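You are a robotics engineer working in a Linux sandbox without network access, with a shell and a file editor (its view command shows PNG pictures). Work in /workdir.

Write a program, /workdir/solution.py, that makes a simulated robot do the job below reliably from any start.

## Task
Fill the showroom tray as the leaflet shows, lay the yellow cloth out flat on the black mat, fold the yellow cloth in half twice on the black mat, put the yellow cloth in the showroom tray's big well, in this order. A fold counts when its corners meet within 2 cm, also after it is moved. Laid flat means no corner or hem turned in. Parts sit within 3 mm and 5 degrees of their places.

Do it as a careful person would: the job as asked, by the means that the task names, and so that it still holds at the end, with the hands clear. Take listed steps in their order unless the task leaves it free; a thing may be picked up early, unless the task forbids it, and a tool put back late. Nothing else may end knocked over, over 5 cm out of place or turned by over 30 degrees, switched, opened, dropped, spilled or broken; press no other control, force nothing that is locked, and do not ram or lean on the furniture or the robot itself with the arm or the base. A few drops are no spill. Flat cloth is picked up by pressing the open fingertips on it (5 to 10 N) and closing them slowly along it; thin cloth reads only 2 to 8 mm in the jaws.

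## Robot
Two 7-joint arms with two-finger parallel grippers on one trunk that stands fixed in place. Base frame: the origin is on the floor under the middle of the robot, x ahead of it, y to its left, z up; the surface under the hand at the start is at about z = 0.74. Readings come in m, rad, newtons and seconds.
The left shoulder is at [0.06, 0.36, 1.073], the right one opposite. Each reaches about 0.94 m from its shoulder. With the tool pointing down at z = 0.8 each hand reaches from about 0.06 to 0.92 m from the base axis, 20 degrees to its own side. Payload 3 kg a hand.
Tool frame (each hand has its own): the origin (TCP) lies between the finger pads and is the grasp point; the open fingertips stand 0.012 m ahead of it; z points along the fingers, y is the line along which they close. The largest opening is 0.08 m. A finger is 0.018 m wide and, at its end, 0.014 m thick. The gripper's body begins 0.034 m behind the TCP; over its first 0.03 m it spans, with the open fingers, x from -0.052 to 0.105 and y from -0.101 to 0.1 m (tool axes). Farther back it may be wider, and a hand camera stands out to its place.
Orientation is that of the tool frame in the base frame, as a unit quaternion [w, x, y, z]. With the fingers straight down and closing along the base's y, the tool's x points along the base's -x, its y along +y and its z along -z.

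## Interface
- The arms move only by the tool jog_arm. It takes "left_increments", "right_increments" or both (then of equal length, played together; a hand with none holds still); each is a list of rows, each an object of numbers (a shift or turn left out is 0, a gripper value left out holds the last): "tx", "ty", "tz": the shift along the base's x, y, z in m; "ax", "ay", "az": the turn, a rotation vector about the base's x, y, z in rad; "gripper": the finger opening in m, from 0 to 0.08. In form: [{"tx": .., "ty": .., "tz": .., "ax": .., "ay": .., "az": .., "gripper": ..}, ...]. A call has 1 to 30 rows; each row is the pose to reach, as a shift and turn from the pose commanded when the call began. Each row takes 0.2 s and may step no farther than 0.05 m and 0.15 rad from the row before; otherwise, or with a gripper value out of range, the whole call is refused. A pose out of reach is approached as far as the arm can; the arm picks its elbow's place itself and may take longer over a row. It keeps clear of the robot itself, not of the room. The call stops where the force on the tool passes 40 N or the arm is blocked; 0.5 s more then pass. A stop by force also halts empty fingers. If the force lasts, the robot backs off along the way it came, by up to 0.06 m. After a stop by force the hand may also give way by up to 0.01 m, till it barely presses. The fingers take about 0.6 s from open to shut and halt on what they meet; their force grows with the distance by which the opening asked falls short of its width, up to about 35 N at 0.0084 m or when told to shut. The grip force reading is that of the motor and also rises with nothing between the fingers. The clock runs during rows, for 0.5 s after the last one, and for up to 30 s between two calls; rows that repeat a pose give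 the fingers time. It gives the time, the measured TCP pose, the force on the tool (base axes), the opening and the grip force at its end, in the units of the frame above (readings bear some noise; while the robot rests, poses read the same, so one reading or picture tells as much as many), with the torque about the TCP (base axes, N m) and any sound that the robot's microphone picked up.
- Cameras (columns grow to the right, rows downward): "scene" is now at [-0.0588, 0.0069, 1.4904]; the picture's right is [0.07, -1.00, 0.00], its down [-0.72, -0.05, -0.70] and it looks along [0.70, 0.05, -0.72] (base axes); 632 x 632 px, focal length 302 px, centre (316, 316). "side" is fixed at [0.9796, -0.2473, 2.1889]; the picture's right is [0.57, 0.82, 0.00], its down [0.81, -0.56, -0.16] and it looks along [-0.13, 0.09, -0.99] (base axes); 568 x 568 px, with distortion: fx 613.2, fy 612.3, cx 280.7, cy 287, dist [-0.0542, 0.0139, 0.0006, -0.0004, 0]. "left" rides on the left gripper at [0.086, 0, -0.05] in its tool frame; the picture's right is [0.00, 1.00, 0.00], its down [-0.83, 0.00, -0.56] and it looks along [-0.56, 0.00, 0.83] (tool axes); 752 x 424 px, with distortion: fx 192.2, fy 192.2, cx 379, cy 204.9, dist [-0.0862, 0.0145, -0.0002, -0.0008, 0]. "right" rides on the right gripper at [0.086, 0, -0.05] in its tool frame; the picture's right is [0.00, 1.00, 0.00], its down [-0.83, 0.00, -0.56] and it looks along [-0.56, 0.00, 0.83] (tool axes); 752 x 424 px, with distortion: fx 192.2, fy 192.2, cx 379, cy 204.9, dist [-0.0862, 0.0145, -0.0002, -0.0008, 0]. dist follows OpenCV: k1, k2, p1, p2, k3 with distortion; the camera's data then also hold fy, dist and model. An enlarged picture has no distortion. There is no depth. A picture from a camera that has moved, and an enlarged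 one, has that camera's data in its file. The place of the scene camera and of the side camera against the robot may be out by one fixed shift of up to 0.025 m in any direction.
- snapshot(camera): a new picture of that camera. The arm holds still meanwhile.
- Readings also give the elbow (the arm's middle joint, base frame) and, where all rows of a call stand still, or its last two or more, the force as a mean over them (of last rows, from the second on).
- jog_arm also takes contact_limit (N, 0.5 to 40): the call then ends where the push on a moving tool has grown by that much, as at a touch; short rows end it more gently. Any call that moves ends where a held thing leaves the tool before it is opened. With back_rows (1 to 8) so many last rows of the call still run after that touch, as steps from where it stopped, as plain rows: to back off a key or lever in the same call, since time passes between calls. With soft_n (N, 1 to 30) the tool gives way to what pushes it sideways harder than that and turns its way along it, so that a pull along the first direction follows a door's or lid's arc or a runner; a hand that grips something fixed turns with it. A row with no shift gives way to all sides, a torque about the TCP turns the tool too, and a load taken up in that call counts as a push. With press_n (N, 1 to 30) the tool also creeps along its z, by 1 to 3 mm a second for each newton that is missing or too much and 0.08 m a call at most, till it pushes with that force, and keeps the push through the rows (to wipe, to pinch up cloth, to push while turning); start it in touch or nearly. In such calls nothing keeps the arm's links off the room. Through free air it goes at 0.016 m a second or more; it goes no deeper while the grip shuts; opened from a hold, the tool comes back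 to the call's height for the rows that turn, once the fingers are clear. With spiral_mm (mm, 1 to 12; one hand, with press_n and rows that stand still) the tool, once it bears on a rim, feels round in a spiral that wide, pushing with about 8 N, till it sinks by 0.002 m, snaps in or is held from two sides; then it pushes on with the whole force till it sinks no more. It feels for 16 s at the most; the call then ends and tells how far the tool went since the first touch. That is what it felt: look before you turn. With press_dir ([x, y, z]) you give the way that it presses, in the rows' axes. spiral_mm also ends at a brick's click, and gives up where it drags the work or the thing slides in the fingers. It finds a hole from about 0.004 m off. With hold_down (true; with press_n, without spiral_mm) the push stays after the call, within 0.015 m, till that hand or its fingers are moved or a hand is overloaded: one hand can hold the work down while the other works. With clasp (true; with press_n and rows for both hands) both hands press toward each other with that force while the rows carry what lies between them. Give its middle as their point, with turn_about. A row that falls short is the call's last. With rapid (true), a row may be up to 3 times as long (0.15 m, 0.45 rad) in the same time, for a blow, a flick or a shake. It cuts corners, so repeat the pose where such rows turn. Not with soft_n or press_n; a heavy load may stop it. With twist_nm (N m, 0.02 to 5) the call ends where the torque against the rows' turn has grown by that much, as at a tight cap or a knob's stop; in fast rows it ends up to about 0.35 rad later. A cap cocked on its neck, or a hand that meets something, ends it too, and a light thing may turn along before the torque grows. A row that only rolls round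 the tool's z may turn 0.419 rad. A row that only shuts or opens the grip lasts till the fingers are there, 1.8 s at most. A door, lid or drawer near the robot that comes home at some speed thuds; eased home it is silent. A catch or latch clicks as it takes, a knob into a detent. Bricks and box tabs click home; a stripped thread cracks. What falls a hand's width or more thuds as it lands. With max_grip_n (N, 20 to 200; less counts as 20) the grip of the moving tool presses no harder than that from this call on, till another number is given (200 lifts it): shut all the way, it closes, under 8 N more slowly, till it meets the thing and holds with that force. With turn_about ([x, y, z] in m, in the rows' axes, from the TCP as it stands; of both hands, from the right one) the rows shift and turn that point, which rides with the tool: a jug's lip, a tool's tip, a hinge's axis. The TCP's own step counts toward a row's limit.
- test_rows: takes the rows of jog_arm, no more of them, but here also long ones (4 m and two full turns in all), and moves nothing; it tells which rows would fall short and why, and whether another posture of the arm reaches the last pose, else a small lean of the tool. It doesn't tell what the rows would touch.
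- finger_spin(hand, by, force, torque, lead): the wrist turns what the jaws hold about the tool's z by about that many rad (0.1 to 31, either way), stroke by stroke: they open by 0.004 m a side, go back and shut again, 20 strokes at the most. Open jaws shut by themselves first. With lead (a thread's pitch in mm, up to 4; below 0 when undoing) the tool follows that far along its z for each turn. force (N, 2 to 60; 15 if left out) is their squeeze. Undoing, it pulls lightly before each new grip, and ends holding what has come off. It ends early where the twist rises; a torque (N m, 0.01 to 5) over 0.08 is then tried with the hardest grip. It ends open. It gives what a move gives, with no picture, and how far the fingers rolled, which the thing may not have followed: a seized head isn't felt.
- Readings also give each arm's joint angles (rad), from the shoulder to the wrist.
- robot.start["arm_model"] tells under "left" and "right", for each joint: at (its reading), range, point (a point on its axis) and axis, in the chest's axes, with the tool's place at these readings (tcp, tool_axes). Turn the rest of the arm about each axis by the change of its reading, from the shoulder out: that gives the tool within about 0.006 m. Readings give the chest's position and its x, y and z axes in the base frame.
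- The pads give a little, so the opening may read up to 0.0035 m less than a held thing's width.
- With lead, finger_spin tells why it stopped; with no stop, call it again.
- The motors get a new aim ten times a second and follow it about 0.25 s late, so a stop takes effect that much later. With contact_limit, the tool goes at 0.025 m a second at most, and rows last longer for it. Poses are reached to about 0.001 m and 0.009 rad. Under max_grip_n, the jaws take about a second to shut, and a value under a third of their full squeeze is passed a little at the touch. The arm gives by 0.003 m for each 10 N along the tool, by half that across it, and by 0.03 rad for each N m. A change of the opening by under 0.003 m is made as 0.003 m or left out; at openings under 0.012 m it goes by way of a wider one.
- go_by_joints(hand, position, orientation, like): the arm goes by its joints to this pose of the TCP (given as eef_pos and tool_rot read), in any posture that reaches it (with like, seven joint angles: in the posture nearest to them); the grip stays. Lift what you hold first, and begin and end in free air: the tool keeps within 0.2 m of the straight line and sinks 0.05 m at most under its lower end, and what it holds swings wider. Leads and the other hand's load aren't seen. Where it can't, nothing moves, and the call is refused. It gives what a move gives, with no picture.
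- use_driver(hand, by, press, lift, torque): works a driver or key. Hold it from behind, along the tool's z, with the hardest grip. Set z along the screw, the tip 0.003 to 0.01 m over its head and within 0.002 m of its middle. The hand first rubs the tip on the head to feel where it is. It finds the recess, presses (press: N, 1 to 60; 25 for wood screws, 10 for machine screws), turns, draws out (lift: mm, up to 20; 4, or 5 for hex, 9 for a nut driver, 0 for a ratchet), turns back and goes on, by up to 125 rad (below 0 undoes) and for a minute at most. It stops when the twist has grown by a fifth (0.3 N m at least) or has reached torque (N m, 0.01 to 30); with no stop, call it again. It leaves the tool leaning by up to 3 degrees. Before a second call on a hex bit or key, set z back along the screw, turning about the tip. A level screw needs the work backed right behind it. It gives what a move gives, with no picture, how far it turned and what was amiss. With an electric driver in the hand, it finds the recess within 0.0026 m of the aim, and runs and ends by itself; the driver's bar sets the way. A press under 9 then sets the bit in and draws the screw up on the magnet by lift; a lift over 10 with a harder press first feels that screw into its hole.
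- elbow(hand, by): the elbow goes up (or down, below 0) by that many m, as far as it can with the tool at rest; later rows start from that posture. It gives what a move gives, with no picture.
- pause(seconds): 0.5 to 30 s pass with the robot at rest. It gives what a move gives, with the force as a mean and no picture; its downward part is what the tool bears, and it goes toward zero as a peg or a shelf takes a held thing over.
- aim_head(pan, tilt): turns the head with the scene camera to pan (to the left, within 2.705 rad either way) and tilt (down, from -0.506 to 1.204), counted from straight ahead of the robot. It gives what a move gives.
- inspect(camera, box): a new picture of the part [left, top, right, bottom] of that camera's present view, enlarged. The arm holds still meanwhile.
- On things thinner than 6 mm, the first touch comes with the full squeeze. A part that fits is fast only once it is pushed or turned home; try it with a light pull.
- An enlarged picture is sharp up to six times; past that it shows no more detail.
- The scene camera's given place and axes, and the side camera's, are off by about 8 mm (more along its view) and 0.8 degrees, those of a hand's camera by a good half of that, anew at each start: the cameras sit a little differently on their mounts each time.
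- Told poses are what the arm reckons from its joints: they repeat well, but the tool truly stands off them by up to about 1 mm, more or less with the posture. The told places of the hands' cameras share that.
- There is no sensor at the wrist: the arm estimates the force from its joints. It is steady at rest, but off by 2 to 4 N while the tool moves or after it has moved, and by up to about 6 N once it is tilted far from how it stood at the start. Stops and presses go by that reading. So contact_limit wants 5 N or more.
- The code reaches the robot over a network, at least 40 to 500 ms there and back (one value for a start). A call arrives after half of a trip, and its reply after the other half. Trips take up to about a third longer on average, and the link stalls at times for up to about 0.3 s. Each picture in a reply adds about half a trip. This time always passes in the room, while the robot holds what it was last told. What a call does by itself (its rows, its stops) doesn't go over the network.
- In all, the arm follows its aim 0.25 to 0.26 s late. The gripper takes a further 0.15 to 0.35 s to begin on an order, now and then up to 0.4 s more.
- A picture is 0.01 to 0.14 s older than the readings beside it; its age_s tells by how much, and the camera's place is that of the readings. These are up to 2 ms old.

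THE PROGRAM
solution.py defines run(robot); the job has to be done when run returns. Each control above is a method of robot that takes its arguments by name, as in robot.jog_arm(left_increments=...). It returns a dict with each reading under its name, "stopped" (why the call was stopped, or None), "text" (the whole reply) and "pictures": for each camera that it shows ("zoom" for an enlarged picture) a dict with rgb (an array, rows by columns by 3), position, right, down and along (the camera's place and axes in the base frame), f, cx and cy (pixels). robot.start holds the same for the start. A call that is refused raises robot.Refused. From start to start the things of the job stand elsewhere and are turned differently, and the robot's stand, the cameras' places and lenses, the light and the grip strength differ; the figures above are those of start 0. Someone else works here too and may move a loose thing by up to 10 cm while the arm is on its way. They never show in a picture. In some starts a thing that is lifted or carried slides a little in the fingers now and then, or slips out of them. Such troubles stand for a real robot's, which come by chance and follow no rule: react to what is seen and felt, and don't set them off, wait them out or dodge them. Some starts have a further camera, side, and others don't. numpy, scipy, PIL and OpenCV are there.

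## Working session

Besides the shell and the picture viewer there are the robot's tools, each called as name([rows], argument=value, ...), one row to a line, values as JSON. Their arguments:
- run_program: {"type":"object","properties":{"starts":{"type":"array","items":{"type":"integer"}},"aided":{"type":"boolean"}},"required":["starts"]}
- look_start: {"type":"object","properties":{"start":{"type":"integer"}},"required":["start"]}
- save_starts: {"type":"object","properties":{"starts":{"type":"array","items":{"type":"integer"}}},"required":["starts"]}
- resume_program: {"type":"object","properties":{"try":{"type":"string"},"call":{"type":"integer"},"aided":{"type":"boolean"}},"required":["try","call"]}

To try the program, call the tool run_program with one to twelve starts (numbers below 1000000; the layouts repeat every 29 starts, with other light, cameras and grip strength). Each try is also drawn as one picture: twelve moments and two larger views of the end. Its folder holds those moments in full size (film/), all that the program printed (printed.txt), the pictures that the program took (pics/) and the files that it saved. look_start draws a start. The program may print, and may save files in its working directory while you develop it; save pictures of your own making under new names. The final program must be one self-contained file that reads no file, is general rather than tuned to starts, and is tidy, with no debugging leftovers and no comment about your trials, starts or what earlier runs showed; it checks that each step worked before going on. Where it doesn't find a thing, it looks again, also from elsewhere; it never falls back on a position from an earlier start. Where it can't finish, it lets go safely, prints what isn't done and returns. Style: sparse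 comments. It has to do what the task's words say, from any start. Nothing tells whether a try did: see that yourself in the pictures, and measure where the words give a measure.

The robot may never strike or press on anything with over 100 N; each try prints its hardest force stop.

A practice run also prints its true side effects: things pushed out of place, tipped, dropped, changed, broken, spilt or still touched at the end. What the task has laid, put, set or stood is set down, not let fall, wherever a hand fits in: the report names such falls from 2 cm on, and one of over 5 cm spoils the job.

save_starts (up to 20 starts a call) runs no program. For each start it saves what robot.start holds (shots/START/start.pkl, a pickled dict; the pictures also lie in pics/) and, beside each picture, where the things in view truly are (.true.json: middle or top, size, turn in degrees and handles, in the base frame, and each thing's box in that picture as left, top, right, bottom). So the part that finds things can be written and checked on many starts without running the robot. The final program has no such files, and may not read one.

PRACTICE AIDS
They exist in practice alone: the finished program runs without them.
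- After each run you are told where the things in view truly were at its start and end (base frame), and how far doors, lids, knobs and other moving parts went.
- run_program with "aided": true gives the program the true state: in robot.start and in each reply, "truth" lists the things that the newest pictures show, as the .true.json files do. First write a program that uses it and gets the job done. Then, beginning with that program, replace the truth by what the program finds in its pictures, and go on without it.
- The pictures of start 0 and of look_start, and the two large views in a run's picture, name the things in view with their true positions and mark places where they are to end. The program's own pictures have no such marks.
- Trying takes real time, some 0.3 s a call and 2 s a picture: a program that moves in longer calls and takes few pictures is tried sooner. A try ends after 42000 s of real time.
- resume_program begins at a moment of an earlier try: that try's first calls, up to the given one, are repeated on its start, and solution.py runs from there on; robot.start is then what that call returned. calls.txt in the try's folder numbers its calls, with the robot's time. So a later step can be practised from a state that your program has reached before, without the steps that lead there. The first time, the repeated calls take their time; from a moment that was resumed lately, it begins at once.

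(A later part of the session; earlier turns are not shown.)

```bash
cd /workdir && cat src/d_tray.py; cat dev/m_tray.py
```

```text
# ---------------------------------------------------------------- filling the tray

PITCHES = np.array([0, 0.2, 0.35, 0.5, 0.65, 0.8])
IN_HAND = np.array([0.003, 0.0003, 0.003, 0.005, 0.01, 0.005])
PIVOTED = np.array([0.008, 0.0003, 0.008, 0.005, 0.2, 0.005])


def turns_of(kind):
    return np.arange(24) * math.pi / 12 if kind.round else np.arange(4) * math.pi / 2


def span(kind, turn):
    """Width between the jaws when the hand is turned by this against the thing."""
    core = kind.half[:2] - kind.radius
    return 0.019 if kind is BOTTLE else round(2 * (kind.radius + core @ np.abs(along(turn))[::-1]), 4)


def hold_poses(arm, kind, pos, yaw):
    """Hand poses for an upright thing, by turn and pitch; low things are held clear of the pockets' rims."""
    turn, pitch = np.meshgrid(turns_of(kind), PITCHES, indexing='ij')
    if kind.tall:
        ahead, rise = 0 * pitch, kind.half[2] - (0.012 if kind is PACK else 0.007) + 0 * pitch
    else:
        ahead = 0.006 * pitch * np.cos(pitch) - TIP * np.sin(pitch)
        rise = kind.rim + 0.0008 - kind.half[2] + 0.009 * np.sin(pitch) + TIP * np.cos(pitch)
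    yaw = yaw + turn
    return arm.unwrap(np.stack([pos[0] + ahead * np.cos(yaw), pos[1] + ahead * np.sin(yaw), pos[2] + rise,
                                yaw, pitch, 0 * yaw], -1))


def mismatch(part, goal):
    """Distance and turn of a part against its place."""
    period = {PACK: math.pi, WATCH: 2 * math.pi}.get(part.kind, 1e-9)
    return norm(part.pos - goal.pos), abs(wrap(part.yaw - goal.yaw, period))


def next_feeler(tries):
    """Where the pocket most likely is, given these (offset, height) misses; close to it a part sinks into the chamfer."""
    if not tries:
        return np.zeros(2)
    spots = 0.001 * lattice(np.arange(-5, 5.1, 0.5), np.arange(-4, 4.1, 0.5))
    offsets, heights = map(np.array, zip(*tries))
    off = np.abs(spots[:, None] - offsets).max(-1)
    rims = heights + np.clip(0.0024 - off, 0, 0.0018)
    rims -= rims.sum(1, keepdims=True) / (len(tries) + 1)
    cost = ((spots / [0.002, 0.0016]) ** 2).sum(1) + np.minimum((rims / 0.0006) ** 2, 5).sum(1) + 8 * (off < 0.0009).sum(1)
    return spots[np.argmin(cost)]


def failures(failed, arm, poses):
    """How often this arm has already failed at about these poses."""
    return sum(np.linalg.norm((poses - pose) * [1, 1, 1, 0.03, 0.03, 0], axis=-1) < 0.012
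               for other, pose in failed if other is arm)


class Holds:
    """The ways in which a hand may hold a part at one place: their merits, and the loose parts in their way."""

    def __init__(self, room, arm, part, place, skew, margin, failed):
        self.arm, self.part, self.place, self.skew = arm, part, place, skew
        self.poses = poses = hold_poses(arm, part.kind, place.pos, place.yaw + skew)
        self.openings = np.array([span(part.kind, turn + skew) + margin for turn in turns_of(part.kind)])
        gaps = {}
        for opening in set(self.openings):
            rows = self.openings == opening
            for owner, gap in room.gaps(arm, poses[rows], opening, [p for p in room.parts if p is not part]).items():
                gaps.setdefault(owner, np.zeros(poses.shape[:2]))[rows] = gap.reshape(-1, len(PITCHES))
        slack = np.minimum(arm.slack(poses), arm.slack(raised(poses, 0.09)))
        slack[np.linalg.norm(poses[..., :2] - room.berth(room.rig.other(arm))[:2], axis=-1) < 0.26] = -1
        blocked = np.array([gap <= 0.002 for gap in gaps.values()])
        loose = np.array([owner is not None and not owner.placed for owner in gaps])
        nearest = np.where(blocked, 0.008, list(gaps.values())).min(0, initial=0.008)
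        merit = nearest + 0.3 * np.minimum(slack, 0.03) - 0.006 * PITCHES
        merit -= 0.4 * failures(failed, arm, poses)
        self.merit = np.where((slack > 0.004) & ~blocked[~loose].any(0), merit, -np.inf)
        self.owners, self.blocked = [owner for owner, free in zip(gaps, loose) if free], np.moveaxis(blocked[loose], 0, -1)

    def ways(self, put=None):
        """The best hold for each set of blockers, best first; with put, holds that serve at both places."""
        merit, blocked = self.merit[:, None], self.blocked[:, None]
        if put:
            index = np.arange(len(merit))
            alike = (index[:, None] - index) % {PACK: 2, WATCH: 4}.get(self.part.kind, 1) == 0
            swing = np.abs(self.poses[:, None, :, 3] - put.poses[..., 3])
            merit = np.where(alike[..., None], merit + put.merit - 0.001 * swing, -np.inf)
            blocked = blocked | put.blocked
        merit, ways = merit - blocked.sum(-1), {}
        for i, j, p in zip(*np.unravel_index(np.argsort(-merit, axis=None)[:np.isfinite(merit).sum()], merit.shape)):
            crowd = tuple(itertools.compress(self.owners, blocked[i, j, p]))
            if crowd not in ways:
                hands = [(self.arm, holds.poses[k, p], holds.openings[k]) for holds, k in ((self, i), (put, j)) if holds]
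                width = span(self.part.kind, turns_of(self.part.kind)[i])
                ways[crowd] = Move(merit[i, j, p], crowd, hands, self.arm, self.part, width, self.skew, put and put.place)
            if not crowd:
                break
        return list(ways.values())

    def free(self, put=None):
        return next((move for move in self.ways(put) if not move.crowd), None)


Move = collections.namedtuple('Move', 'merit crowd hands arm part width skew goal')


class Filler:
    def __init__(self, room):
        self.room, self.rig = room, room.rig
        tray = room.tray

        def place(kind, colour, xy):
            return Thing(kind, colour, tray.world(at(xy, kind.half[2])), tray.yaw - math.pi / 2)

        self.steps = [[place(CHARGER, 'blue', ring) for ring in RINGS[:4]],
                      [place(WATCH, colour, POCKETS[colour]) for colour in ORDER],
                      [place(PACK, colour, SLOTS[colour]) for colour in ORDER],
                      [place(BOTTLE, 'sky', RINGS[4])]]
        self.yard = cv2.convexHull(np.array([part.pos[:2] for part in room.parts], np.float32))
        self.failed, self.checked = [], None

    # -- planning

    def final(self, place):
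        return any(place in step for step in self.steps)

    def holds(self, arm, part, place=None, skew=0):
        return Holds(self.room, arm, part, place or part, skew, 0.006 if self.final(place) else 0.011, self.failed)

    def grips(self, part):
        """The holds of both hands; askew to the part's sides only where no square one reaches it."""
        for size in (0, 0.2, 0.4, 0.6) * (not part.fallen):
            found = [self.holds(arm, part, skew=skew) for arm in self.rig.arms[::-1] for skew in {size, -size}]
            found = [holds for holds in found if np.isfinite(holds.merit).any()]
            if found or part.kind.round:
                return found
        return []

    def spots(self, part):
        """Free places, the best first: the big well for tall parts, else roomy ones on the table."""
        room, height = self.room, part.kind.half[2]
        low, high = self.yard.min((0, 1)), self.yard.max((0, 1))
        spots = [at(xy, room.table + height) for xy in
                 itertools.product(np.arange(low[0], high[0], 0.02), np.arange(low[1], high[1], 0.02))
                 if cv2.pointPolygonTest(self.yard, tuple(map(float, xy)), True) > 0.01 and room.off_mat(xy) > 0.005]
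        spots += list(room.tray.world(lattice((-0.055, 0), (-0.055, 0, 0.055), [height])))
        others = [other for other in room.parts if other is not part]

        def merit(spot):
            far = [(norm((other.pos - spot)[:2]), other) for other in others]
            if min(d for d, _ in far) < 0.048 or norm(spot - part.pos) < 0.005:
                return -1
            clash = [d for d, other in far if not other.placed and other.kind.tall != part.kind.tall]
            return min(clash + [0.14]) + 0.3 * min(0.08, *(d for d, _ in far)) - 0.03 * norm(spot - part.pos) + \
                0.2 * (part.kind.tall and self.in_well(spot))

        return sorted((spot for spot in spots if merit(spot) > 0), key=merit, reverse=True)

    def in_well(self, pos):
        return np.abs((pos - self.room.tray.pos) @ self.room.tray.rot)[:2].max() < 0.085

    def aside(self, part, put=None, spared=()):
        """A move to a free spot, clear of the spared hand poses, from which the right hand gets the part (to put)."""
        right = self.rig.right
        yaws = [0.0] if part.kind.round else np.arange(0, math.pi * (1 + (part.kind is WATCH)), math.pi / 6)
        for take in self.grips(part):
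            moves, tried = [], set()
            for rank, spot in enumerate(self.spots(part) if take.free() else []):
                for place in (Thing(part.kind, part.colour, spot, yaw) for yaw in yaws):
                    if any(self.room.gaps(hand, pose, opening, [place])[place][0] < 0.006
                           for hand, pose, opening in spared):
                        continue
                    move = take.free(self.holds(take.arm, part, place, take.skew))
                    then = move and next(iter(self.holds(right, part, place).ways(put)), None)
                    if then and not (put and then.crowd):
                        moves.append(move._replace(merit=move.merit + max(then.merit, -0.01) - 0.0002 * rank))
                        tried.add(rank)
                if len(tried) >= (1 if self.in_well(spot) else 5):
                    break
            if moves:
                return max(moves, key=lambda move: move.merit)
        return None

    def clear(self, move, spared=(), depth=0):
        """A move that takes away one of the parts that block this one."""
        spared = [*spared, *move.hands]
        found = next(filter(None, (self.aside(blocker, spared=spared) for blocker in move.crowd)), None)
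        if found or depth > 1:
            return found
        ways = [way for blocker in move.crowd for take in self.grips(blocker) for way in take.ways()
                if way.crowd and move.part not in way.crowd]
        ways = sorted(ways, key=lambda way: -way.merit)[:3]
        return next(filter(None, (self.clear(way, spared, depth + 1) for way in ways)), None)

    def crosswise(self, part):
        """Hand poses and widths for a fallen part, with the jaws across it and first near its top."""
        kind, top = part.kind, part.rot[:, 2]
        sides = [(unit(np.cross(UP, top)), span(kind, 0))] if kind.round else \
            [(part.rot[:, k], 2 * kind.half[k]) for k in np.argsort(np.abs(part.rot[2, :2])) if abs(part.rot[2, k]) < 0.75]
        for end, (side, width), rise, pitch, sign in itertools.product(
                (1, 0, -1), sides, (0, 0.006, 0.011), (0, -0.2, -0.35, 0.3, 0.55), (1, -1)):
            ahead = unit(np.cross(UP, sign * side))
            rot = np.c_[ahead, sign * side, np.cross(ahead, sign * side)]
            grip = part.pos + end * top * (kind.half[2] - 0.01) - rise * rot[:, 2]
            grip[2] = max(grip[2], self.room.floor(grip[:2]) + 0.017)
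            yield np.r_[grip, tool_angles(rot @ rot_vec([0, pitch, 0]), 0)], width

    def righting(self, move, tips, spots):
        """The move, ended at a free spot where the part stands (tip 0) or lies with its top toward the shoulder."""
        room, part, (arm, start, opening) = self.room, move.part, move.hands[0]
        rot, others = tool_rot(start[3:]), [other for other in room.parts if other is not part]
        ahead, _, down = part.rot[:, 2] @ rot
        for tip, spot, turn in itertools.product(tips, spots, (0, 0.5, -0.3, 1.0, 2.0, 3.0)):
            pitch = wrap(math.atan2(ahead, -down) + tip)
            if not -0.4 < pitch < (0.8 if tip else 1.4) or turn > 1 and (tip or pitch > 0.8) or \
                    tip and (self.in_well(spot) or any(norm(other.pos - spot) < 0.075 for other in others)):
                continue
            angles = arm.azimuth(spot) + arm.side * turn + math.pi * (tip < 0), pitch, 0
            swing = tool_rot(angles) @ rot.T
            goal = Thing(part.kind, part.colour, spot).rest(swing @ part.rot, room.floor(spot[:2]))
            end = arm.unwrap(np.r_[goal.pos + swing @ (start[:3] - part.pos), angles])
            if arm.slack(end) > 0.03 and not failures(self.failed, arm, end) and room.gap(arm, end, opening, others)[0] > 0.003:
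                ended = move._replace(hands=[move.hands[0], (arm, end, opening)], goal=goal)
                if self.carriage(ended, start):
                    return ended
        return None

    def raising(self, part):
        """A move that stands a fallen part up; else one that lays it handier, or clears the way to it."""
        room, moves = self.room, []
        others, spots = [other for other in room.parts if other is not part], self.spots(part)
        for (pose, width), arm in itertools.product(self.crosswise(part), self.rig.arms[::-1]):
            start, opening = arm.unwrap(pose), width + 0.011 + 0.02 * abs(pose[5])
            if min(arm.slack([start, raised(start, 0.09)])) > 0.004 and failures(self.failed, arm, start) < 2:
                gaps = room.gaps(arm, start, opening, others)
                crowd = tuple(other for other in others if gaps[other][0] < 0.002)
                moves += [Move(0, crowd, [(arm, start, opening)], arm, part, width, 0, None)] * bool(gaps[None][0] > 0.001)
        high = [move for move in moves if (move.hands[0][1][:3] - part.pos) @ part.rot[:, 2] > 0.01]
        tries = [(move, [0]) for move in high] + [(move, [-QUARTER, QUARTER]) for move in moves]
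        found = next(filter(None, (self.righting(move, tips, spots) for move, tips in tries if not move.crowd)), None)
        blocked = {move.crowd: move for move in moves[::-1] if move.crowd}
        return found or next(filter(None, (self.clear(blocked[crowd]) for crowd in sorted(blocked, key=len))), None)

    def plan(self, goals):
        right, options = self.rig.right, []
        for part in self.room.parts:
            goal = next((goal for goal in goals if (goal.kind, goal.colour) == (part.kind, part.colour)), None)
            if goal and not part.placed and not part.fallen and (part.button_known or part.kind is not WATCH):
                put = self.holds(right, part, goal)
                options += [(way.merit, way, None) for way in self.holds(right, part).ways(put)]
                options += [(way.merit - 1.1 - 0.3 * (way.arm is not right), way, put) for take in self.grips(part)
                            for way in take.ways()]
                options += [(way.merit - 3, way, None) for way in put.ways() if way.crowd]
        for _, way, put in sorted(options, key=lambda option: -option[0])[:25]:
            move = self.clear(way) if way.crowd else self.aside(way.part, put) if put else way
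            if move:
                return move
        moves = (self.aside(part) for part in self.room.parts
                 if part.kind.tall and not part.placed and not self.in_well(part.pos))
        return next((move for move in moves if move and self.in_well(move.goal.pos)), None)

    # -- looking

    def close_view(self, arm, part):
        return arm.camera.zoom(part.world(cube([0, 0, 0], part.kind.half + 0.012)))

    def read_button(self, watch):
        """Turn the watch head's frame so that its button is on the +x side."""
        room, arm = self.room, self.rig.right
        room.park(self.rig.left)
        sights = sorted(((side, swing) for side in (0, math.pi) for swing in (0, 0.5, -0.5)),
                        key=lambda s: abs(s[1]) + 0.5 * math.cos(watch.yaw + sum(s) - arm.azimuth(watch.pos)))
        for side, swing in sights:
            eye = watch.pos + at(0.15 * along(watch.yaw + side + swing), 0.17)
            line = np.linspace(watch.pos, eye, 40)[:20]
            if any(box_gap((line - part.pos) @ part.rot, -part.kind.half, part.kind.half).min() < 0.01
                   for part in room.parts if part.kind.tall):
                continue
            if not room.aim(arm, watch.pos, [eye]):
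                continue
            view, seen = self.close_view(arm, watch), copy.copy(watch)
            others = [part for part in room.parts if part is not watch]
            fit([seen], [view], others, reaches=(0.005, 0.003, 0.002, 0.001, 0.001))
            if seen.support < 0.4:
                return False
            side = button_side(view, seen, others)
            if side:
                watch.rot, watch.button_known = seen.rot @ rot_z(math.pi * (side < 0)), True
                return True
        return True

    def strays(self, arm):
        """The loose parts that the hand's camera should show, but that are no longer where they were."""
        room, view, gone = self.room, arm.camera.snap(), []
        for part in room.parts:
            others = [other for other in room.parts if other is not part]
            pixels = view.project(part.world(part.kind.skin))
            if part.placed or norm(part.pos - view.eye) > 0.3 or not view.sees(pixels, 5).all() or \
                    sample(hidden_mask(view, part, others), pixels).mean() > 0.25:
                continue
            for close in (False, True):
                seen = copy.copy(part)
                fit([seen], [self.close_view(arm, part) if close else view], others, reaches=(0.004, 0.002, 0.001))
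                if seen.support > 0.2 and norm(seen.pos - part.pos) < 0.006:
                    break
            else:
                gone.append(part)
        return gone

    def refind(self, parts):
        room = self.room
        room.parts = [part for part in room.parts if part not in parts]
        missing = room.survey([(part.kind, part.colour) for part in parts], [part.pos[:2] for part in parts])
        if missing:
            raise Trouble('not found: ' + ', '.join(str(Thing(kind, colour, UP)) for kind, colour in missing))

    # -- moving

    def carriage(self, move, start):
        """The lowest free way for the part, held at this pose, to its goal."""
        room, part, load = self.room, move.part, copy.copy(move.part)
        rot = tool_rot(start[3:])
        load.pos, load.rot = (part.pos - start[:3] - 0.007 * part.kind.tall * UP) @ rot, rot.T @ part.rot
        _, end, opening = move.hands[1]
        heights = room.table + end[2] - room.floor(move.goal.pos[:2]) + np.array([0.02, 0.028, 0.037, 0.044, 0.055, 0.075, 0.1])
        others = [other for other in room.parts if other is not part]
        return room.route(move.arm, start, end, heights[heights > start[2] + 0.003], opening, others, load)

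    def take(self, move):
        """Grip the part; tell the way to its goal if that worked."""
        room, arm, part = self.room, move.arm, move.part
        _, pose, opening = move.hands[0]
        way = self.carriage(move, pose)
        if not way or not room.travel(arm, level(pose, room.table + 0.105), opening):
            note('no way', bool(way))
            self.failed += [(arm, pose), (arm, move.hands[1][1])][:2 - bool(way)]
            return None
        gone = [] if self.checked is part else self.strays(arm)
        before, others = copy.copy(part), [other for other in room.parts if other is not part]
        fit([part], [self.close_view(arm, part)], others, reaches=(0.006, 0.004, 0.002, 0.001, 0.001))
        self.checked = part if gone else None
        if part.support < 0.35 or gone:
            note('gone', *gone, part.support)
            self.refind(set(gone) | ({part} if part.support < 0.35 else set()))
            return None
        turn = part.rot @ before.rot.T
        if norm(part.pos - before.pos) > 0.003 or abs(heading(turn[:, 0])) > 0.1:
            note('moved', part.pos - before.pos)
            return None
        pose = np.r_[part.pos + turn @ (pose[:3] - before.pos), pose[3] + heading(turn[:, 0]), pose[4:]]
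        if arm.go(level(pose, arm.pos[2] - 0.004), pose, speed=0.05, contact_limit=8):
            arm.grip(0.0, rows=1, max_grip_n=25)
            if move.width - 0.005 < arm.width < opening - 0.008:
                return [level(pose, way[0][2]), *way[1:]]
            note('bad grip', arm.width)
        self.let_go(arm, opening)
        self.failed.append((arm, pose))
        self.refind([part])
        return None

    def let_go(self, arm, opening):
        arm.grip(opening, rows=3)
        for _ in range(3):
            if arm.go(raised(arm.pose, 0.02), level(arm.pose, max(self.room.table + 0.115, arm.pos[2] + 0.03)), speed=0.12):
                break

    def look_in_hand(self, arm, part):
        """See how the held part has slid or swung between the fingers."""
        view, seen = self.close_view(arm, part), copy.copy(part)
        fit([seen], [view], play=IN_HAND, frame=arm.rot, reaches=(0.008, 0.006, 0.004, 0.002, 0.001, 0.001))
        if part.kind.tall and seen.support < 0.55:
            guesses = []
            for swing, slide in itertools.product((0, 0.3, -0.3, 0.6, -0.6, 0.9, -0.9, 1.2, -1.2), (0.011, 0)):
                guess, turn = copy.copy(part), rot_vec(swing * arm.rot[:, 1])
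                guess.pos, guess.rot = arm.pos + turn @ (part.pos - arm.pos) + slide * arm.rot[:, 2], turn @ part.rot
                guesses.append(guess)
            swung = best_fit(guesses, [view], (), PIVOTED, arm.rot)
            if swung.support > seen.support + 0.1:
                seen, part.rot = swung, swung.rot
        note('in hand', part, seen, arm)
        slide = (seen.pos - part.pos) * (seen.support > 0.35)
        part.pos = part.pos + slide * ramp(np.array([norm(slide[:2])] * 2 + [abs(slide[2])]), 0.0012, 0.0025)

    def lower(self, arm, part, goal):
        """Bring the held part down into its place; tell whether it went in, feeling about if it meets a rim."""
        pose, before, tries = arm.pose, arm.pos, []
        foot = part.pos + (goal.rot[:, 2] - part.rot[:, 2]) * part.kind.half[2] * self.final(goal)
        offset = (foot - arm.pos) @ arm.rot * [1, 0, 1]
        while len(tries) < 12:
            feeler = next_feeler(tries)
            pose[:3] = goal.pos - tool_rot(pose[3:]) @ offset + rot_z(pose[3]) @ at(feeler, 0)
            above = raised(pose, part.kind.rim + 0.003)
            if tries:
                arm.go(level(arm.pose, max(arm.pos[2] + 0.002, above[2])), speed=0.03)
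            if arm.go(level(pose, max(arm.pos[2] - 0.003, above[2])), above, speed=0.05, contact_limit=8):
                arm.go(pose, speed=0.012, contact_limit=6)
            note('lowered', part, arm.pos - pose[:3], feeler * 1000)
            height = arm.pos[2] - pose[2]
            if arm.lost or height < 0.55 * part.kind.rim or not self.final(goal):
                return True
            tries.append((feeler + ((arm.pos - pose[:3]) @ rot_z(pose[3]))[:2], height - part.kind.rim))
            if len(tries) > 1 and min(excess for _, excess in tries) > 0.005:
                break
        part.pos = part.pos + arm.pos - before
        return False

    def carry(self, arm, part, way):
        """Take the held part along this way; tell whether it got there."""
        width, offset, turn = arm.width, (part.pos - arm.pos) @ arm.rot, arm.rot.T @ part.rot
        arrived = arm.go(way[0], speed=0.05) and arm.go(*way[1:], speed=0.06 if part.kind.tall else 0.11)
        part.pos, part.rot, part.sunk = arm.pos + arm.rot @ offset, arm.rot @ turn, 0.0
        if not arrived and not arm.lost and arm.width > width - 0.005:
            arm.go(raised(arm.pose, self.room.table + part.kind.half[2] - part.pos[2]), speed=0.03, contact_limit=7)
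        return arrived and arm.width > width - 0.005

    def follow_tray(self, measured=None):
        riders = [part for part in self.room.parts if part is not measured and self.room.off_tray(part.pos[:2]) < 0]
        self.room.follow_tray(riders + [goal for step in self.steps for goal in step])

    def make(self, move):
        room, arm, part, goal = self.room, move.arm, move.part, move.goal
        way = self.take(move)
        if not way:
            return
        origin, opening, place = copy.copy(part), max(arm.width + 0.008, move.hands[1][2]), goal
        part.placed = False
        for _ in range(4):
            if not self.carry(arm, part, way):
                note('carry failed', part, arm.width, self.rig.last['stopped'])
                self.failed += [(arm, move.hands[1][1])] * (not arm.lost)
                self.let_go(arm, move.hands[0][2])
                self.refind([part])
                return
            self.look_in_hand(arm, part)
            held = move._replace(hands=[(arm, arm.pose, opening)])
            rescue = part.rot[:, 2] @ place.rot[:, 2] < 0.99 and self.righting(held, [0, -QUARTER, QUARTER], self.spots(part))
            if rescue:
                note('move', rescue)
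                place, way = rescue.goal, self.carriage(rescue, arm.pose)
                continue
            if self.lower(arm, part, place):
                break
            place, way = origin, way[::-1]
        self.let_go(arm, opening)
        part.pos, part.rot = place.pos.copy(), place.rot @ rot_z(move.skew / 2)
        part.sunk = (room.tray.pos[2] + part.kind.rim + 0.001) * self.final(place)
        fit([part], [self.close_view(arm, part)], room.parts, reaches=(0.006, 0.005, 0.003, 0.002, 0.001, 0.001))
        note('set down', part, place, mismatch(part, place))
        play = 0.0027 + 0.0018 * part.kind.tall
        if self.final(goal) and (place is not goal or mismatch(part, goal)[0] > 0.8 * play):
            self.follow_tray(part)
        off, turned = mismatch(part, goal)
        if part.support < 0.3:
            self.refind([part])
        elif self.final(goal) and off < play and turned < 0.075:
            part.placed = goal

    def unseated(self):
        """The placed parts that a look from above no longer shows in their places."""
        room, gone = self.room, []
        self.follow_tray()
        views = [view for spot in ((0.17, -0.04), (0, -0.12))
                 for view in room.look_down(self.rig.right, room.tray.world(at(spot, 0))[:2], 0.14, 0.26 * UP)]
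        for part in room.parts:
            seen = copy.copy(part)
            fit([seen], views, [other for other in room.parts if other is not part], reaches=(0.004, 0.002, 0.001))
            note('check', seen, part.placed)
            if seen.support < 0.25 or mismatch(seen, part.placed)[0] > 0.004 + 0.002 * part.kind.tall:
                gone.append(part)
        return gone

    def next_move(self, goals):
        fallen = [part for part in self.room.parts if part.fallen]
        if fallen:
            move = next(filter(None, map(self.raising, fallen)), None) or self.plan(goals)
        elif goals[0].kind is WATCH:
            watches = [part for part in self.room.parts if part.kind is WATCH and not part.placed]
            if not any(watch.button_known for watch in watches):
                lost = [watch for watch in watches if not self.read_button(watch)]
                if lost:
                    return self.refind(lost)
            move = self.plan(goals) or self.aside(watches[0])
        else:
            move = self.plan(goals)
        if move is None:
            raise Trouble(f'no way to get at the {goals[0]}')
        return move

    def fill(self):
        for _ in range(40):
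            filled = [part.placed for part in self.room.parts]
            goals = next(filter(None, ([goal for goal in step if goal not in filled] for step in self.steps)), None)
            if not goals:
                gone = self.unseated()
                if not gone:
                    return
                self.refind(gone)
                continue
            move = self.next_move(goals)
            if move:
                self.room.park(self.rig.other(move.arm))
                note('move', move)
                self.make(move)
        raise Trouble('the tray is not filled')

def job(robot):
    room = Room(Rig(robot))
    room.find_tray(); print('tray', room.tray.pos, room.tray.yaw, room.tray.support, room.rig.right.camera.mount * 1000, robot.t)
    room.find_leaflet(); print('leaflet', room.leaflet, robot.t)
    print('missing', room.survey(STOCK), robot.t)
    room.calibrate(); print('mounts', room.rig.left.camera.mount * 1000, room.rig.head.mount * 1000, robot.t)
    room.find_mat(); print('mat', room.mat.pos, room.mat.yaw, room.mat.support)
    Filler(room).fill()
    print('FILLED')
def run(robot): guarded(robot, job)
```

```bash
cd /workdir && dev/mk.sh m_tray && cat src/a_core.py src/f_main.py
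```

```text
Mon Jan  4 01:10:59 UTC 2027
"""Fill the showroom tray, lay the cloth flat, fold it twice and put it in the big well."""
import collections
import copy
import itertools
import math

import cv2
import numpy as np
from scipy import ndimage, optimize
from scipy.spatial.transform import Rotation

UP = np.array([0.0, 0.0, 1.0])
TIP = 0.012


class Trouble(Exception):
    """A step failed and could not be made good."""


def norm(v):
    return float(np.linalg.norm(v))


def unit(v):
    return np.asarray(v, float) / max(norm(v), 1e-12)


def wrap(a, period=2 * math.pi):
    return (a + period / 2) % period - period / 2


def heading(v):
    return math.atan2(v[1], v[0])


def along(a):
    return np.array([math.cos(a), math.sin(a)])


def perp(v):
    return np.array([-v[1], v[0]])


def at(xy, z):
    return np.array([xy[0], xy[1], z], float)


def lattice(*axes):
    return np.array(list(itertools.product(*axes)), float)


def rot_z(a):
    c, s = math.cos(a), math.sin(a)
    return np.array([[c, -s, 0], [s, c, 0], [0, 0, 1.0]])


def rot_vec(v):
    return cv2.Rodrigues(np.asarray(v, float))[0]


def tool_rot(angles):
    """Yaw of the camera side, pitch of the fingers toward that side, roll along the jaws."""
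    euler = np.reshape(angles, (-1, 3)) * [1, -1, 1] + [0, 0, math.pi]
    return Rotation.from_euler('ZYX', euler).as_matrix().reshape(*np.shape(angles), 3)


def row_count(change, speed):
    return max(1, math.ceil(max(norm(change[:3]) / (0.2 * speed), np.abs(change[3:]).sum() / 0.135)))


def raised(pose, by):
    return pose + np.array([0, 0, by, 0, 0, 0])


def level(pose, z):
    return raised(pose, z - pose[2])


def tool_angles(rot, near_yaw):
    yaw = math.atan2(rot[1, 0], rot[0, 0])
    return np.array([near_yaw + wrap(yaw - near_yaw), math.asin(np.clip(rot[2, 0], -1, 1)),
                     math.atan2(-rot[2, 1], -rot[2, 2])])


# ---------------------------------------------------------------- arms

class Arm:
    def __init__(self, rig, name):
        self.rig, self.name = rig, name
        self.side = 1 if name == 'left' else -1
        model = rig.robot.start['arm_model'][name]
        points = np.array(model['point'])
        self.shoulder = points[0] + rig.robot.start['chest position']
        self.stretch = norm(points[3] - points[0]) + norm(points[4] - points[3])
        tool_z = np.array(model['tool_axes'])[:, 2]
        hand = np.array(model['tcp']) - points[5]
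        self.hand_length = abs(float(hand @ tool_z))
        self.hand_offset = math.sqrt(hand @ hand - self.hand_length ** 2)
        self.angles = np.array([self.side * math.pi, 0, 0])
        self.opening = 0.08

    def read(self, key):
        return self.rig.last[f'{self.name}_{key}']

    @property
    def pos(self):
        return np.array(self.read('eef_pos'))

    @property
    def rot(self):
        w, x, y, z = self.read('tool_rot')
        return Rotation.from_quat([x, y, z, w]).as_matrix()

    @property
    def width(self):
        return self.read('grip_width')

    @property
    def pose(self):
        return np.r_[self.pos, self.angles]

    @property
    def lost(self):
        """Whether the last move ended because the held thing left this hand."""
        reason = self.rig.last['stopped'] or ''
        return 'left the tool' in reason and f'{self.name} hand' in reason

    def azimuth(self, p):
        out = np.asarray(p)[..., :2] - self.shoulder[:2]
        return np.arctan2(out[..., 1], out[..., 0])

    def wrist(self, poses):
        axis = tool_rot(poses[..., 3:])[..., 2]
        back = poses[..., :3] - self.hand_length * axis
        out = back - self.shoulder
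        out = out - (out * axis).sum(-1, keepdims=True) * axis
        return back - self.hand_offset * out / np.linalg.norm(out, axis=-1, keepdims=True)

    def slack(self, poses):
        """Reach to spare at these poses (position and angles), in m; below 0 also past the wrist's range."""
        poses = np.asarray(poses, float)
        turn = self.side * (poses[..., 3] - self.azimuth(poses))
        spare = self.stretch - np.linalg.norm(self.wrist(poses) - self.shoulder, axis=-1)
        return np.where((turn < -0.35) | (turn > 5.0), -1.0, spare)

    def unwrap(self, poses):
        """The same poses, their yaws turned into the wrist's range."""
        poses = np.array(poses, float)
        azimuth = self.azimuth(poses)
        poses[..., 3] = azimuth + self.side * ((self.side * (poses[..., 3] - azimuth) + 0.8) % (2 * math.pi) - 0.8)
        return poses

    def settle(self, pose):
        """Go to a pose in free air by the joints, into the plain elbow-up posture."""
        p, angles, azimuth = pose[:3], pose[3:], self.azimuth(pose)
        x, y, z, w = Rotation.from_matrix(tool_rot(angles)).as_quat()
        like = [-self.side * azimuth, 0.6, 0, 1.6, 0, 1.0, self.side * (angles[0] - azimuth) - math.pi]
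        reply = self.rig.robot.go_by_joints(hand=self.name, position=[float(v) for v in p],
                                            orientation=[w, x, y, z], like=[float(v) for v in like])
        self.angles = np.array(angles, float)
        self.rig.note(reply)

    def go(self, *stops, **options):
        return self.rig.go({self: stops}, **options)

    def grip(self, opening, rows=3, **options):
        self.opening = opening
        return self.rig.jog({self: [{'gripper': opening}] * rows}, **options)


class Rig:
    def __init__(self, robot):
        self.robot = robot
        self.last = robot.start
        self.left, self.right = Arm(self, 'left'), Arm(self, 'right')
        self.arms = (self.left, self.right)
        self.note(robot.start)
        self.head = Camera(self, 'scene')
        for arm in self.arms:
            arm.camera = Camera(self, arm.name, arm)

    def note(self, reply):
        self.last = reply
        for arm in self.arms:
            arm.angles = tool_angles(arm.rot, arm.angles[0])
        return reply

    def other(self, arm):
        return self.left if arm is self.right else self.right

    def jog(self, rows, **options):
        return self.note(self.robot.jog_arm(**{f'{a.name}_increments': r for a, r in rows.items()}, **options))

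    def pause(self, seconds):
        self.note(self.robot.pause(seconds=seconds))

    def go(self, stops, speed=0.22, opening=None, **options):
        """Move each arm through its poses, in step with the other; tell whether they got there."""
        path = {arm: [arm.pose] for arm in stops}
        for ends in zip(*stops.values()):
            count = max(row_count(end - path[arm][-1], speed) for arm, end in zip(stops, ends))
            for arm, end in zip(stops, ends):
                path[arm] += list(np.linspace(path[arm][-1], end, count + 1)[1:])
        total = len(next(iter(path.values()))) - 1
        done = 0
        while done < total:
            count = min(30, total - done)
            while any(abs(path[a][done + k][3] - path[a][done][3]) > 2.6 for a in path for k in range(count + 1)):
                count -= 1
            rows = {arm: self.rows(arm, path[arm][done:done + count + 1], opening) for arm in path}
            reply = self.jog(rows, **options)
            if reply['stopped'] or 'out of reach' in reply['text']:
                return False
            done += count
        return True

    @staticmethod
    def rows(arm, poses, opening):
        p0, r0 = arm.pos, arm.rot
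        shift_lag = poses[0][:3] - p0
        turn_lag = Rotation.from_matrix(tool_rot(poses[0][3:]) @ r0.T).as_rotvec()
        if opening is not None:
            arm.opening = opening
        rows = []
        for k, pose in enumerate(poses[1:], 1):
            caught = min(1.0, k * 0.004 / max(norm(shift_lag), 1e-9), k * 0.01 / max(norm(turn_lag), 1e-9))
            shift = pose[:3] - p0 - (1 - caught) * shift_lag
            turn = Rotation.from_matrix(tool_rot(pose[3:]) @ r0.T @ rot_vec((caught - 1) * turn_lag)).as_rotvec()
            row = dict(zip(('tx', 'ty', 'tz', 'ax', 'ay', 'az'), map(float, np.r_[shift, turn])))
            if opening is not None:
                row['gripper'] = float(opening)
            rows.append(row)
        return rows


# ---------------------------------------------------------------- cameras

class View:
    """One picture; its camera's told place is corrected by that camera's mount error."""

    def __init__(self, data, camera):
        self.rgb, self.camera = data['rgb'], camera
        self.told_pos = np.array(data['position'], float)
        u, _, vt = np.linalg.svd(np.array([data['right'], data['down'], data['along']], float).T)
        self.told_rot = u @ vt
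        self.focal = np.array([data['f'], data.get('fy', data['f'])])
        self.centre = np.array([data['cx'], data['cy']]) - 0.5
        self.dist = np.array(data['dist'], float) if 'dist' in data else None
        self.size = np.array(self.rgb.shape[1::-1])
        self.hands = {arm.name: (arm.pos, arm.rot, arm.width) for arm in camera.rig.arms}
        self.tints = {}

    def pose(self):
        mount = self.camera.mount
        return self.told_pos + self.told_rot @ mount[:3], self.told_rot @ rot_vec(mount[3:])

    @property
    def eye(self):
        return self.pose()[0]

    def project(self, points):
        pos, rot = self.pose()
        q = (np.asarray(points, float) - pos) @ rot
        xy = q[..., :2] / np.maximum(q[..., 2:], 1e-3)
        if self.dist is not None:
            k1, k2, p1, p2, k3 = self.dist
            x, y = xy[..., 0], xy[..., 1]
            r2 = x * x + y * y
            k = 1 + r2 * (k1 + r2 * (k2 + r2 * k3))
            xy = np.stack([x * k + 2 * p1 * x * y + p2 * (r2 + 2 * x * x),
                           y * k + p1 * (r2 + 2 * y * y) + 2 * p2 * x * y], -1)
        return xy * self.focal + self.centre

    def rays(self, pixels):
        pixels = np.asarray(pixels, float)
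        xy = ((pixels - self.centre) / self.focal).reshape(-1, 1, 2)
        if self.dist is not None:
            xy = cv2.undistortPointsIter(xy, np.eye(3), self.dist, None, None,
                                         (cv2.TERM_CRITERIA_COUNT, 30, 0))
        return (np.c_[xy.reshape(-1, 2), np.ones(len(xy))] @ self.pose()[1].T).reshape(*pixels.shape[:-1], 3)

    def on_plane(self, pixels, z):
        pos, rays = self.eye, self.rays(pixels)
        return pos + rays * (z - pos[2]) / rays[..., 2:]

    def sees(self, pixels, margin=0):
        return np.all((pixels >= margin) & (pixels <= self.size - 1 - margin), -1)


class Camera:
    def __init__(self, rig, name, arm=None):
        self.rig, self.name, self.arm = rig, name, arm
        self.mount = np.zeros(6)
        self.gain = np.ones(3)
        pictures = rig.robot.start['pictures']
        self.whole = View(pictures[name], self) if name in pictures else None

    def snap(self):
        self.whole = View(self.rig.robot.snapshot(camera=self.name)['pictures'][self.name], self)
        return self.whole

    def expected(self):
        """The last whole view, moved to where the camera is now."""
        view = copy.copy(self.whole or self.snap())
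        if self.arm:
            pos, rot, _ = view.hands[self.name]
            turn = self.arm.rot @ rot.T
            view.told_pos, view.told_rot = self.arm.pos + turn @ (view.told_pos - pos), turn @ view.told_rot
        return view

    def zoom(self, points):
        """An enlarged picture that holds these points."""
        view = self.expected()
        pixels = np.clip(view.project(np.reshape(points, (-1, 3))), 0, view.size)
        half = np.maximum(np.ptp(pixels, axis=0) / 2, view.size / 14)
        middle = np.clip((pixels.max(0) + pixels.min(0)) / 2, view.size / 14, view.size * 13 / 14)
        box = np.r_[np.maximum(middle - half, 0), np.minimum(middle + half, view.size)]
        reply = self.rig.robot.inspect(camera=self.name, box=[int(v) for v in box])
        return View(reply['pictures']['zoom'], self)


def cube(centre, half):
    return np.asarray(centre) + np.array(list(itertools.product((-1, 1), repeat=3))) * half


# ---------------------------------------------------------------- the job

def fill_tray(room):
    room.find_tray()
    room.find_leaflet()
    missing = room.survey(STOCK)
    if missing:
        raise Trouble('not all parts were found')
    room.calibrate()
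    room.find_mat()
    Filler(room).fill()


def fold_cloth(room):
    Folder(room).finish()


def clear_hands(room):
    """Set down whatever is still held, and take both hands up and away."""
    for arm in room.rig.arms:
        if arm.opening == 0:
            arm.go(level(arm.pose, room.table + TIP), speed=0.025, contact_limit=7)
            arm.grip(min(arm.width + 0.012, 0.08))
        if arm.pos[2] < room.table + 0.15:
            arm.go(level(arm.pose, room.table + 0.16), speed=0.1)
    for arm in room.rig.arms * bool(room.tray):
        room.park(arm)


def run(robot):
    room = Room(Rig(robot))
    left = ['fill the showroom tray', 'lay the cloth flat, fold it twice and put it in the big well']
    try:
        for step in (fill_tray, fold_cloth):
            step(room)
            left.pop(0)
    except (Trouble, robot.Refused) as trouble:
        print(f"Not done: {'; '.join(left)} ({trouble})")
    clear_hands(room)
```

run_program(starts=[146], aided=true)

```text
start 146: the program ran to its end; ended at 498 s after 305 calls; force stops 0; side effects: none; picture: runs/081_start146/film.png
truly, at the start (base frame, m): small cleaner bottle middle [0.679, 0.065, 0.78], turned 163.0 degrees; round watch charger middle [0.832, 0.011, 0.746], turned 148.0 degrees; green watch head middle [0.709, -0.142, 0.745], turned -85.0 degrees; green strap pack middle [0.742, -0.014, 0.772], turned -132.0 degrees; round watch charger middle [0.561, -0.092, 0.746], turned 47.0 degrees; purple watch head middle [0.871, -0.069, 0.745], turned -19.0 degrees; purple strap pack middle [0.59, 0.061, 0.772], turned -162.0 degrees; round watch charger middle [0.632, -0.087, 0.746], turned -157.0 degrees; orange watch head middle [0.645, -0.025, 0.745], turned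 94.0 degrees; orange strap pack middle [0.863, -0.132, 0.772], turned 0.0 degrees; round watch charger middle [0.767, 0.049, 0.746], turned -39.0 degrees; red watch head middle [0.603, -0.156, 0.745], turned -119.0 degrees; red strap pack middle [0.539, 0.065, 0.772], turned -93.0 degrees; yellow cloth middle [0.74, 0.292, 0.757], its own corners [[0.699, 0.39, 0.743], [0.716, 0.303, 0.744], [0.758, 0.149, 0.743], [0.662, 0.289, 0.746]], 28% lying open; black mat top [0.73, 0.29, 0.742], turned -90.0 degrees; showroom tray's big well top [0.638, -0.285, 0.748], turned -90.0 degrees
truly, at the end (base frame, m): small cleaner bottle middle [0.847, -0.424, 0.788], turned 163.0 degrees; round watch charger middle [0.848, -0.325, 0.754], turned 88.0 degrees; green watch head middle [0.77, -0.232, 0.753], turned -90.0 degrees; green strap pack middle [0.574, -0.42, 0.78], turned -90.0 degrees; round watch charger middle [0.848, -0.225, 0.754], turned 47.0 degrees; purple watch head middle [0.77, -0.294, 0.753], turned -90.0 degrees; purple strap pack middle [0.618, -0.42, 0.78], turned -90.0 degrees; round watch charger middle [0.848, -0.274, 0.754], turned 168.0 degrees; orange watch head middle [0.77, -0.356, 0.753], turned -91.0 degrees; orange strap pack middle [0.662, -0.42, 0.78], turned -90.0 degrees; round watch charger middle [0.848, -0.375, 0.754], turned -49.0 degrees; red watch head middle [0.771, -0.418, 0.753], turned -91.0 degrees; red strap pack middle [0.707, -0.42, 0.78], turned -90.0 degrees; yellow cloth middle [0.74, 0.292, 0.757], its own corners [[0.699, 0.39, 0.743], [0.716, 0.303, 0.744], [0.758, 0.149, 0.743], [0.662, 0.289, 0.746]], 28% lying open; black mat top [0.73, 0.29, 0.742], turned -90.0 degrees; showroom tray's big well top [0.638, -0.285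, 0.748], turned -90.0 degrees
None
```

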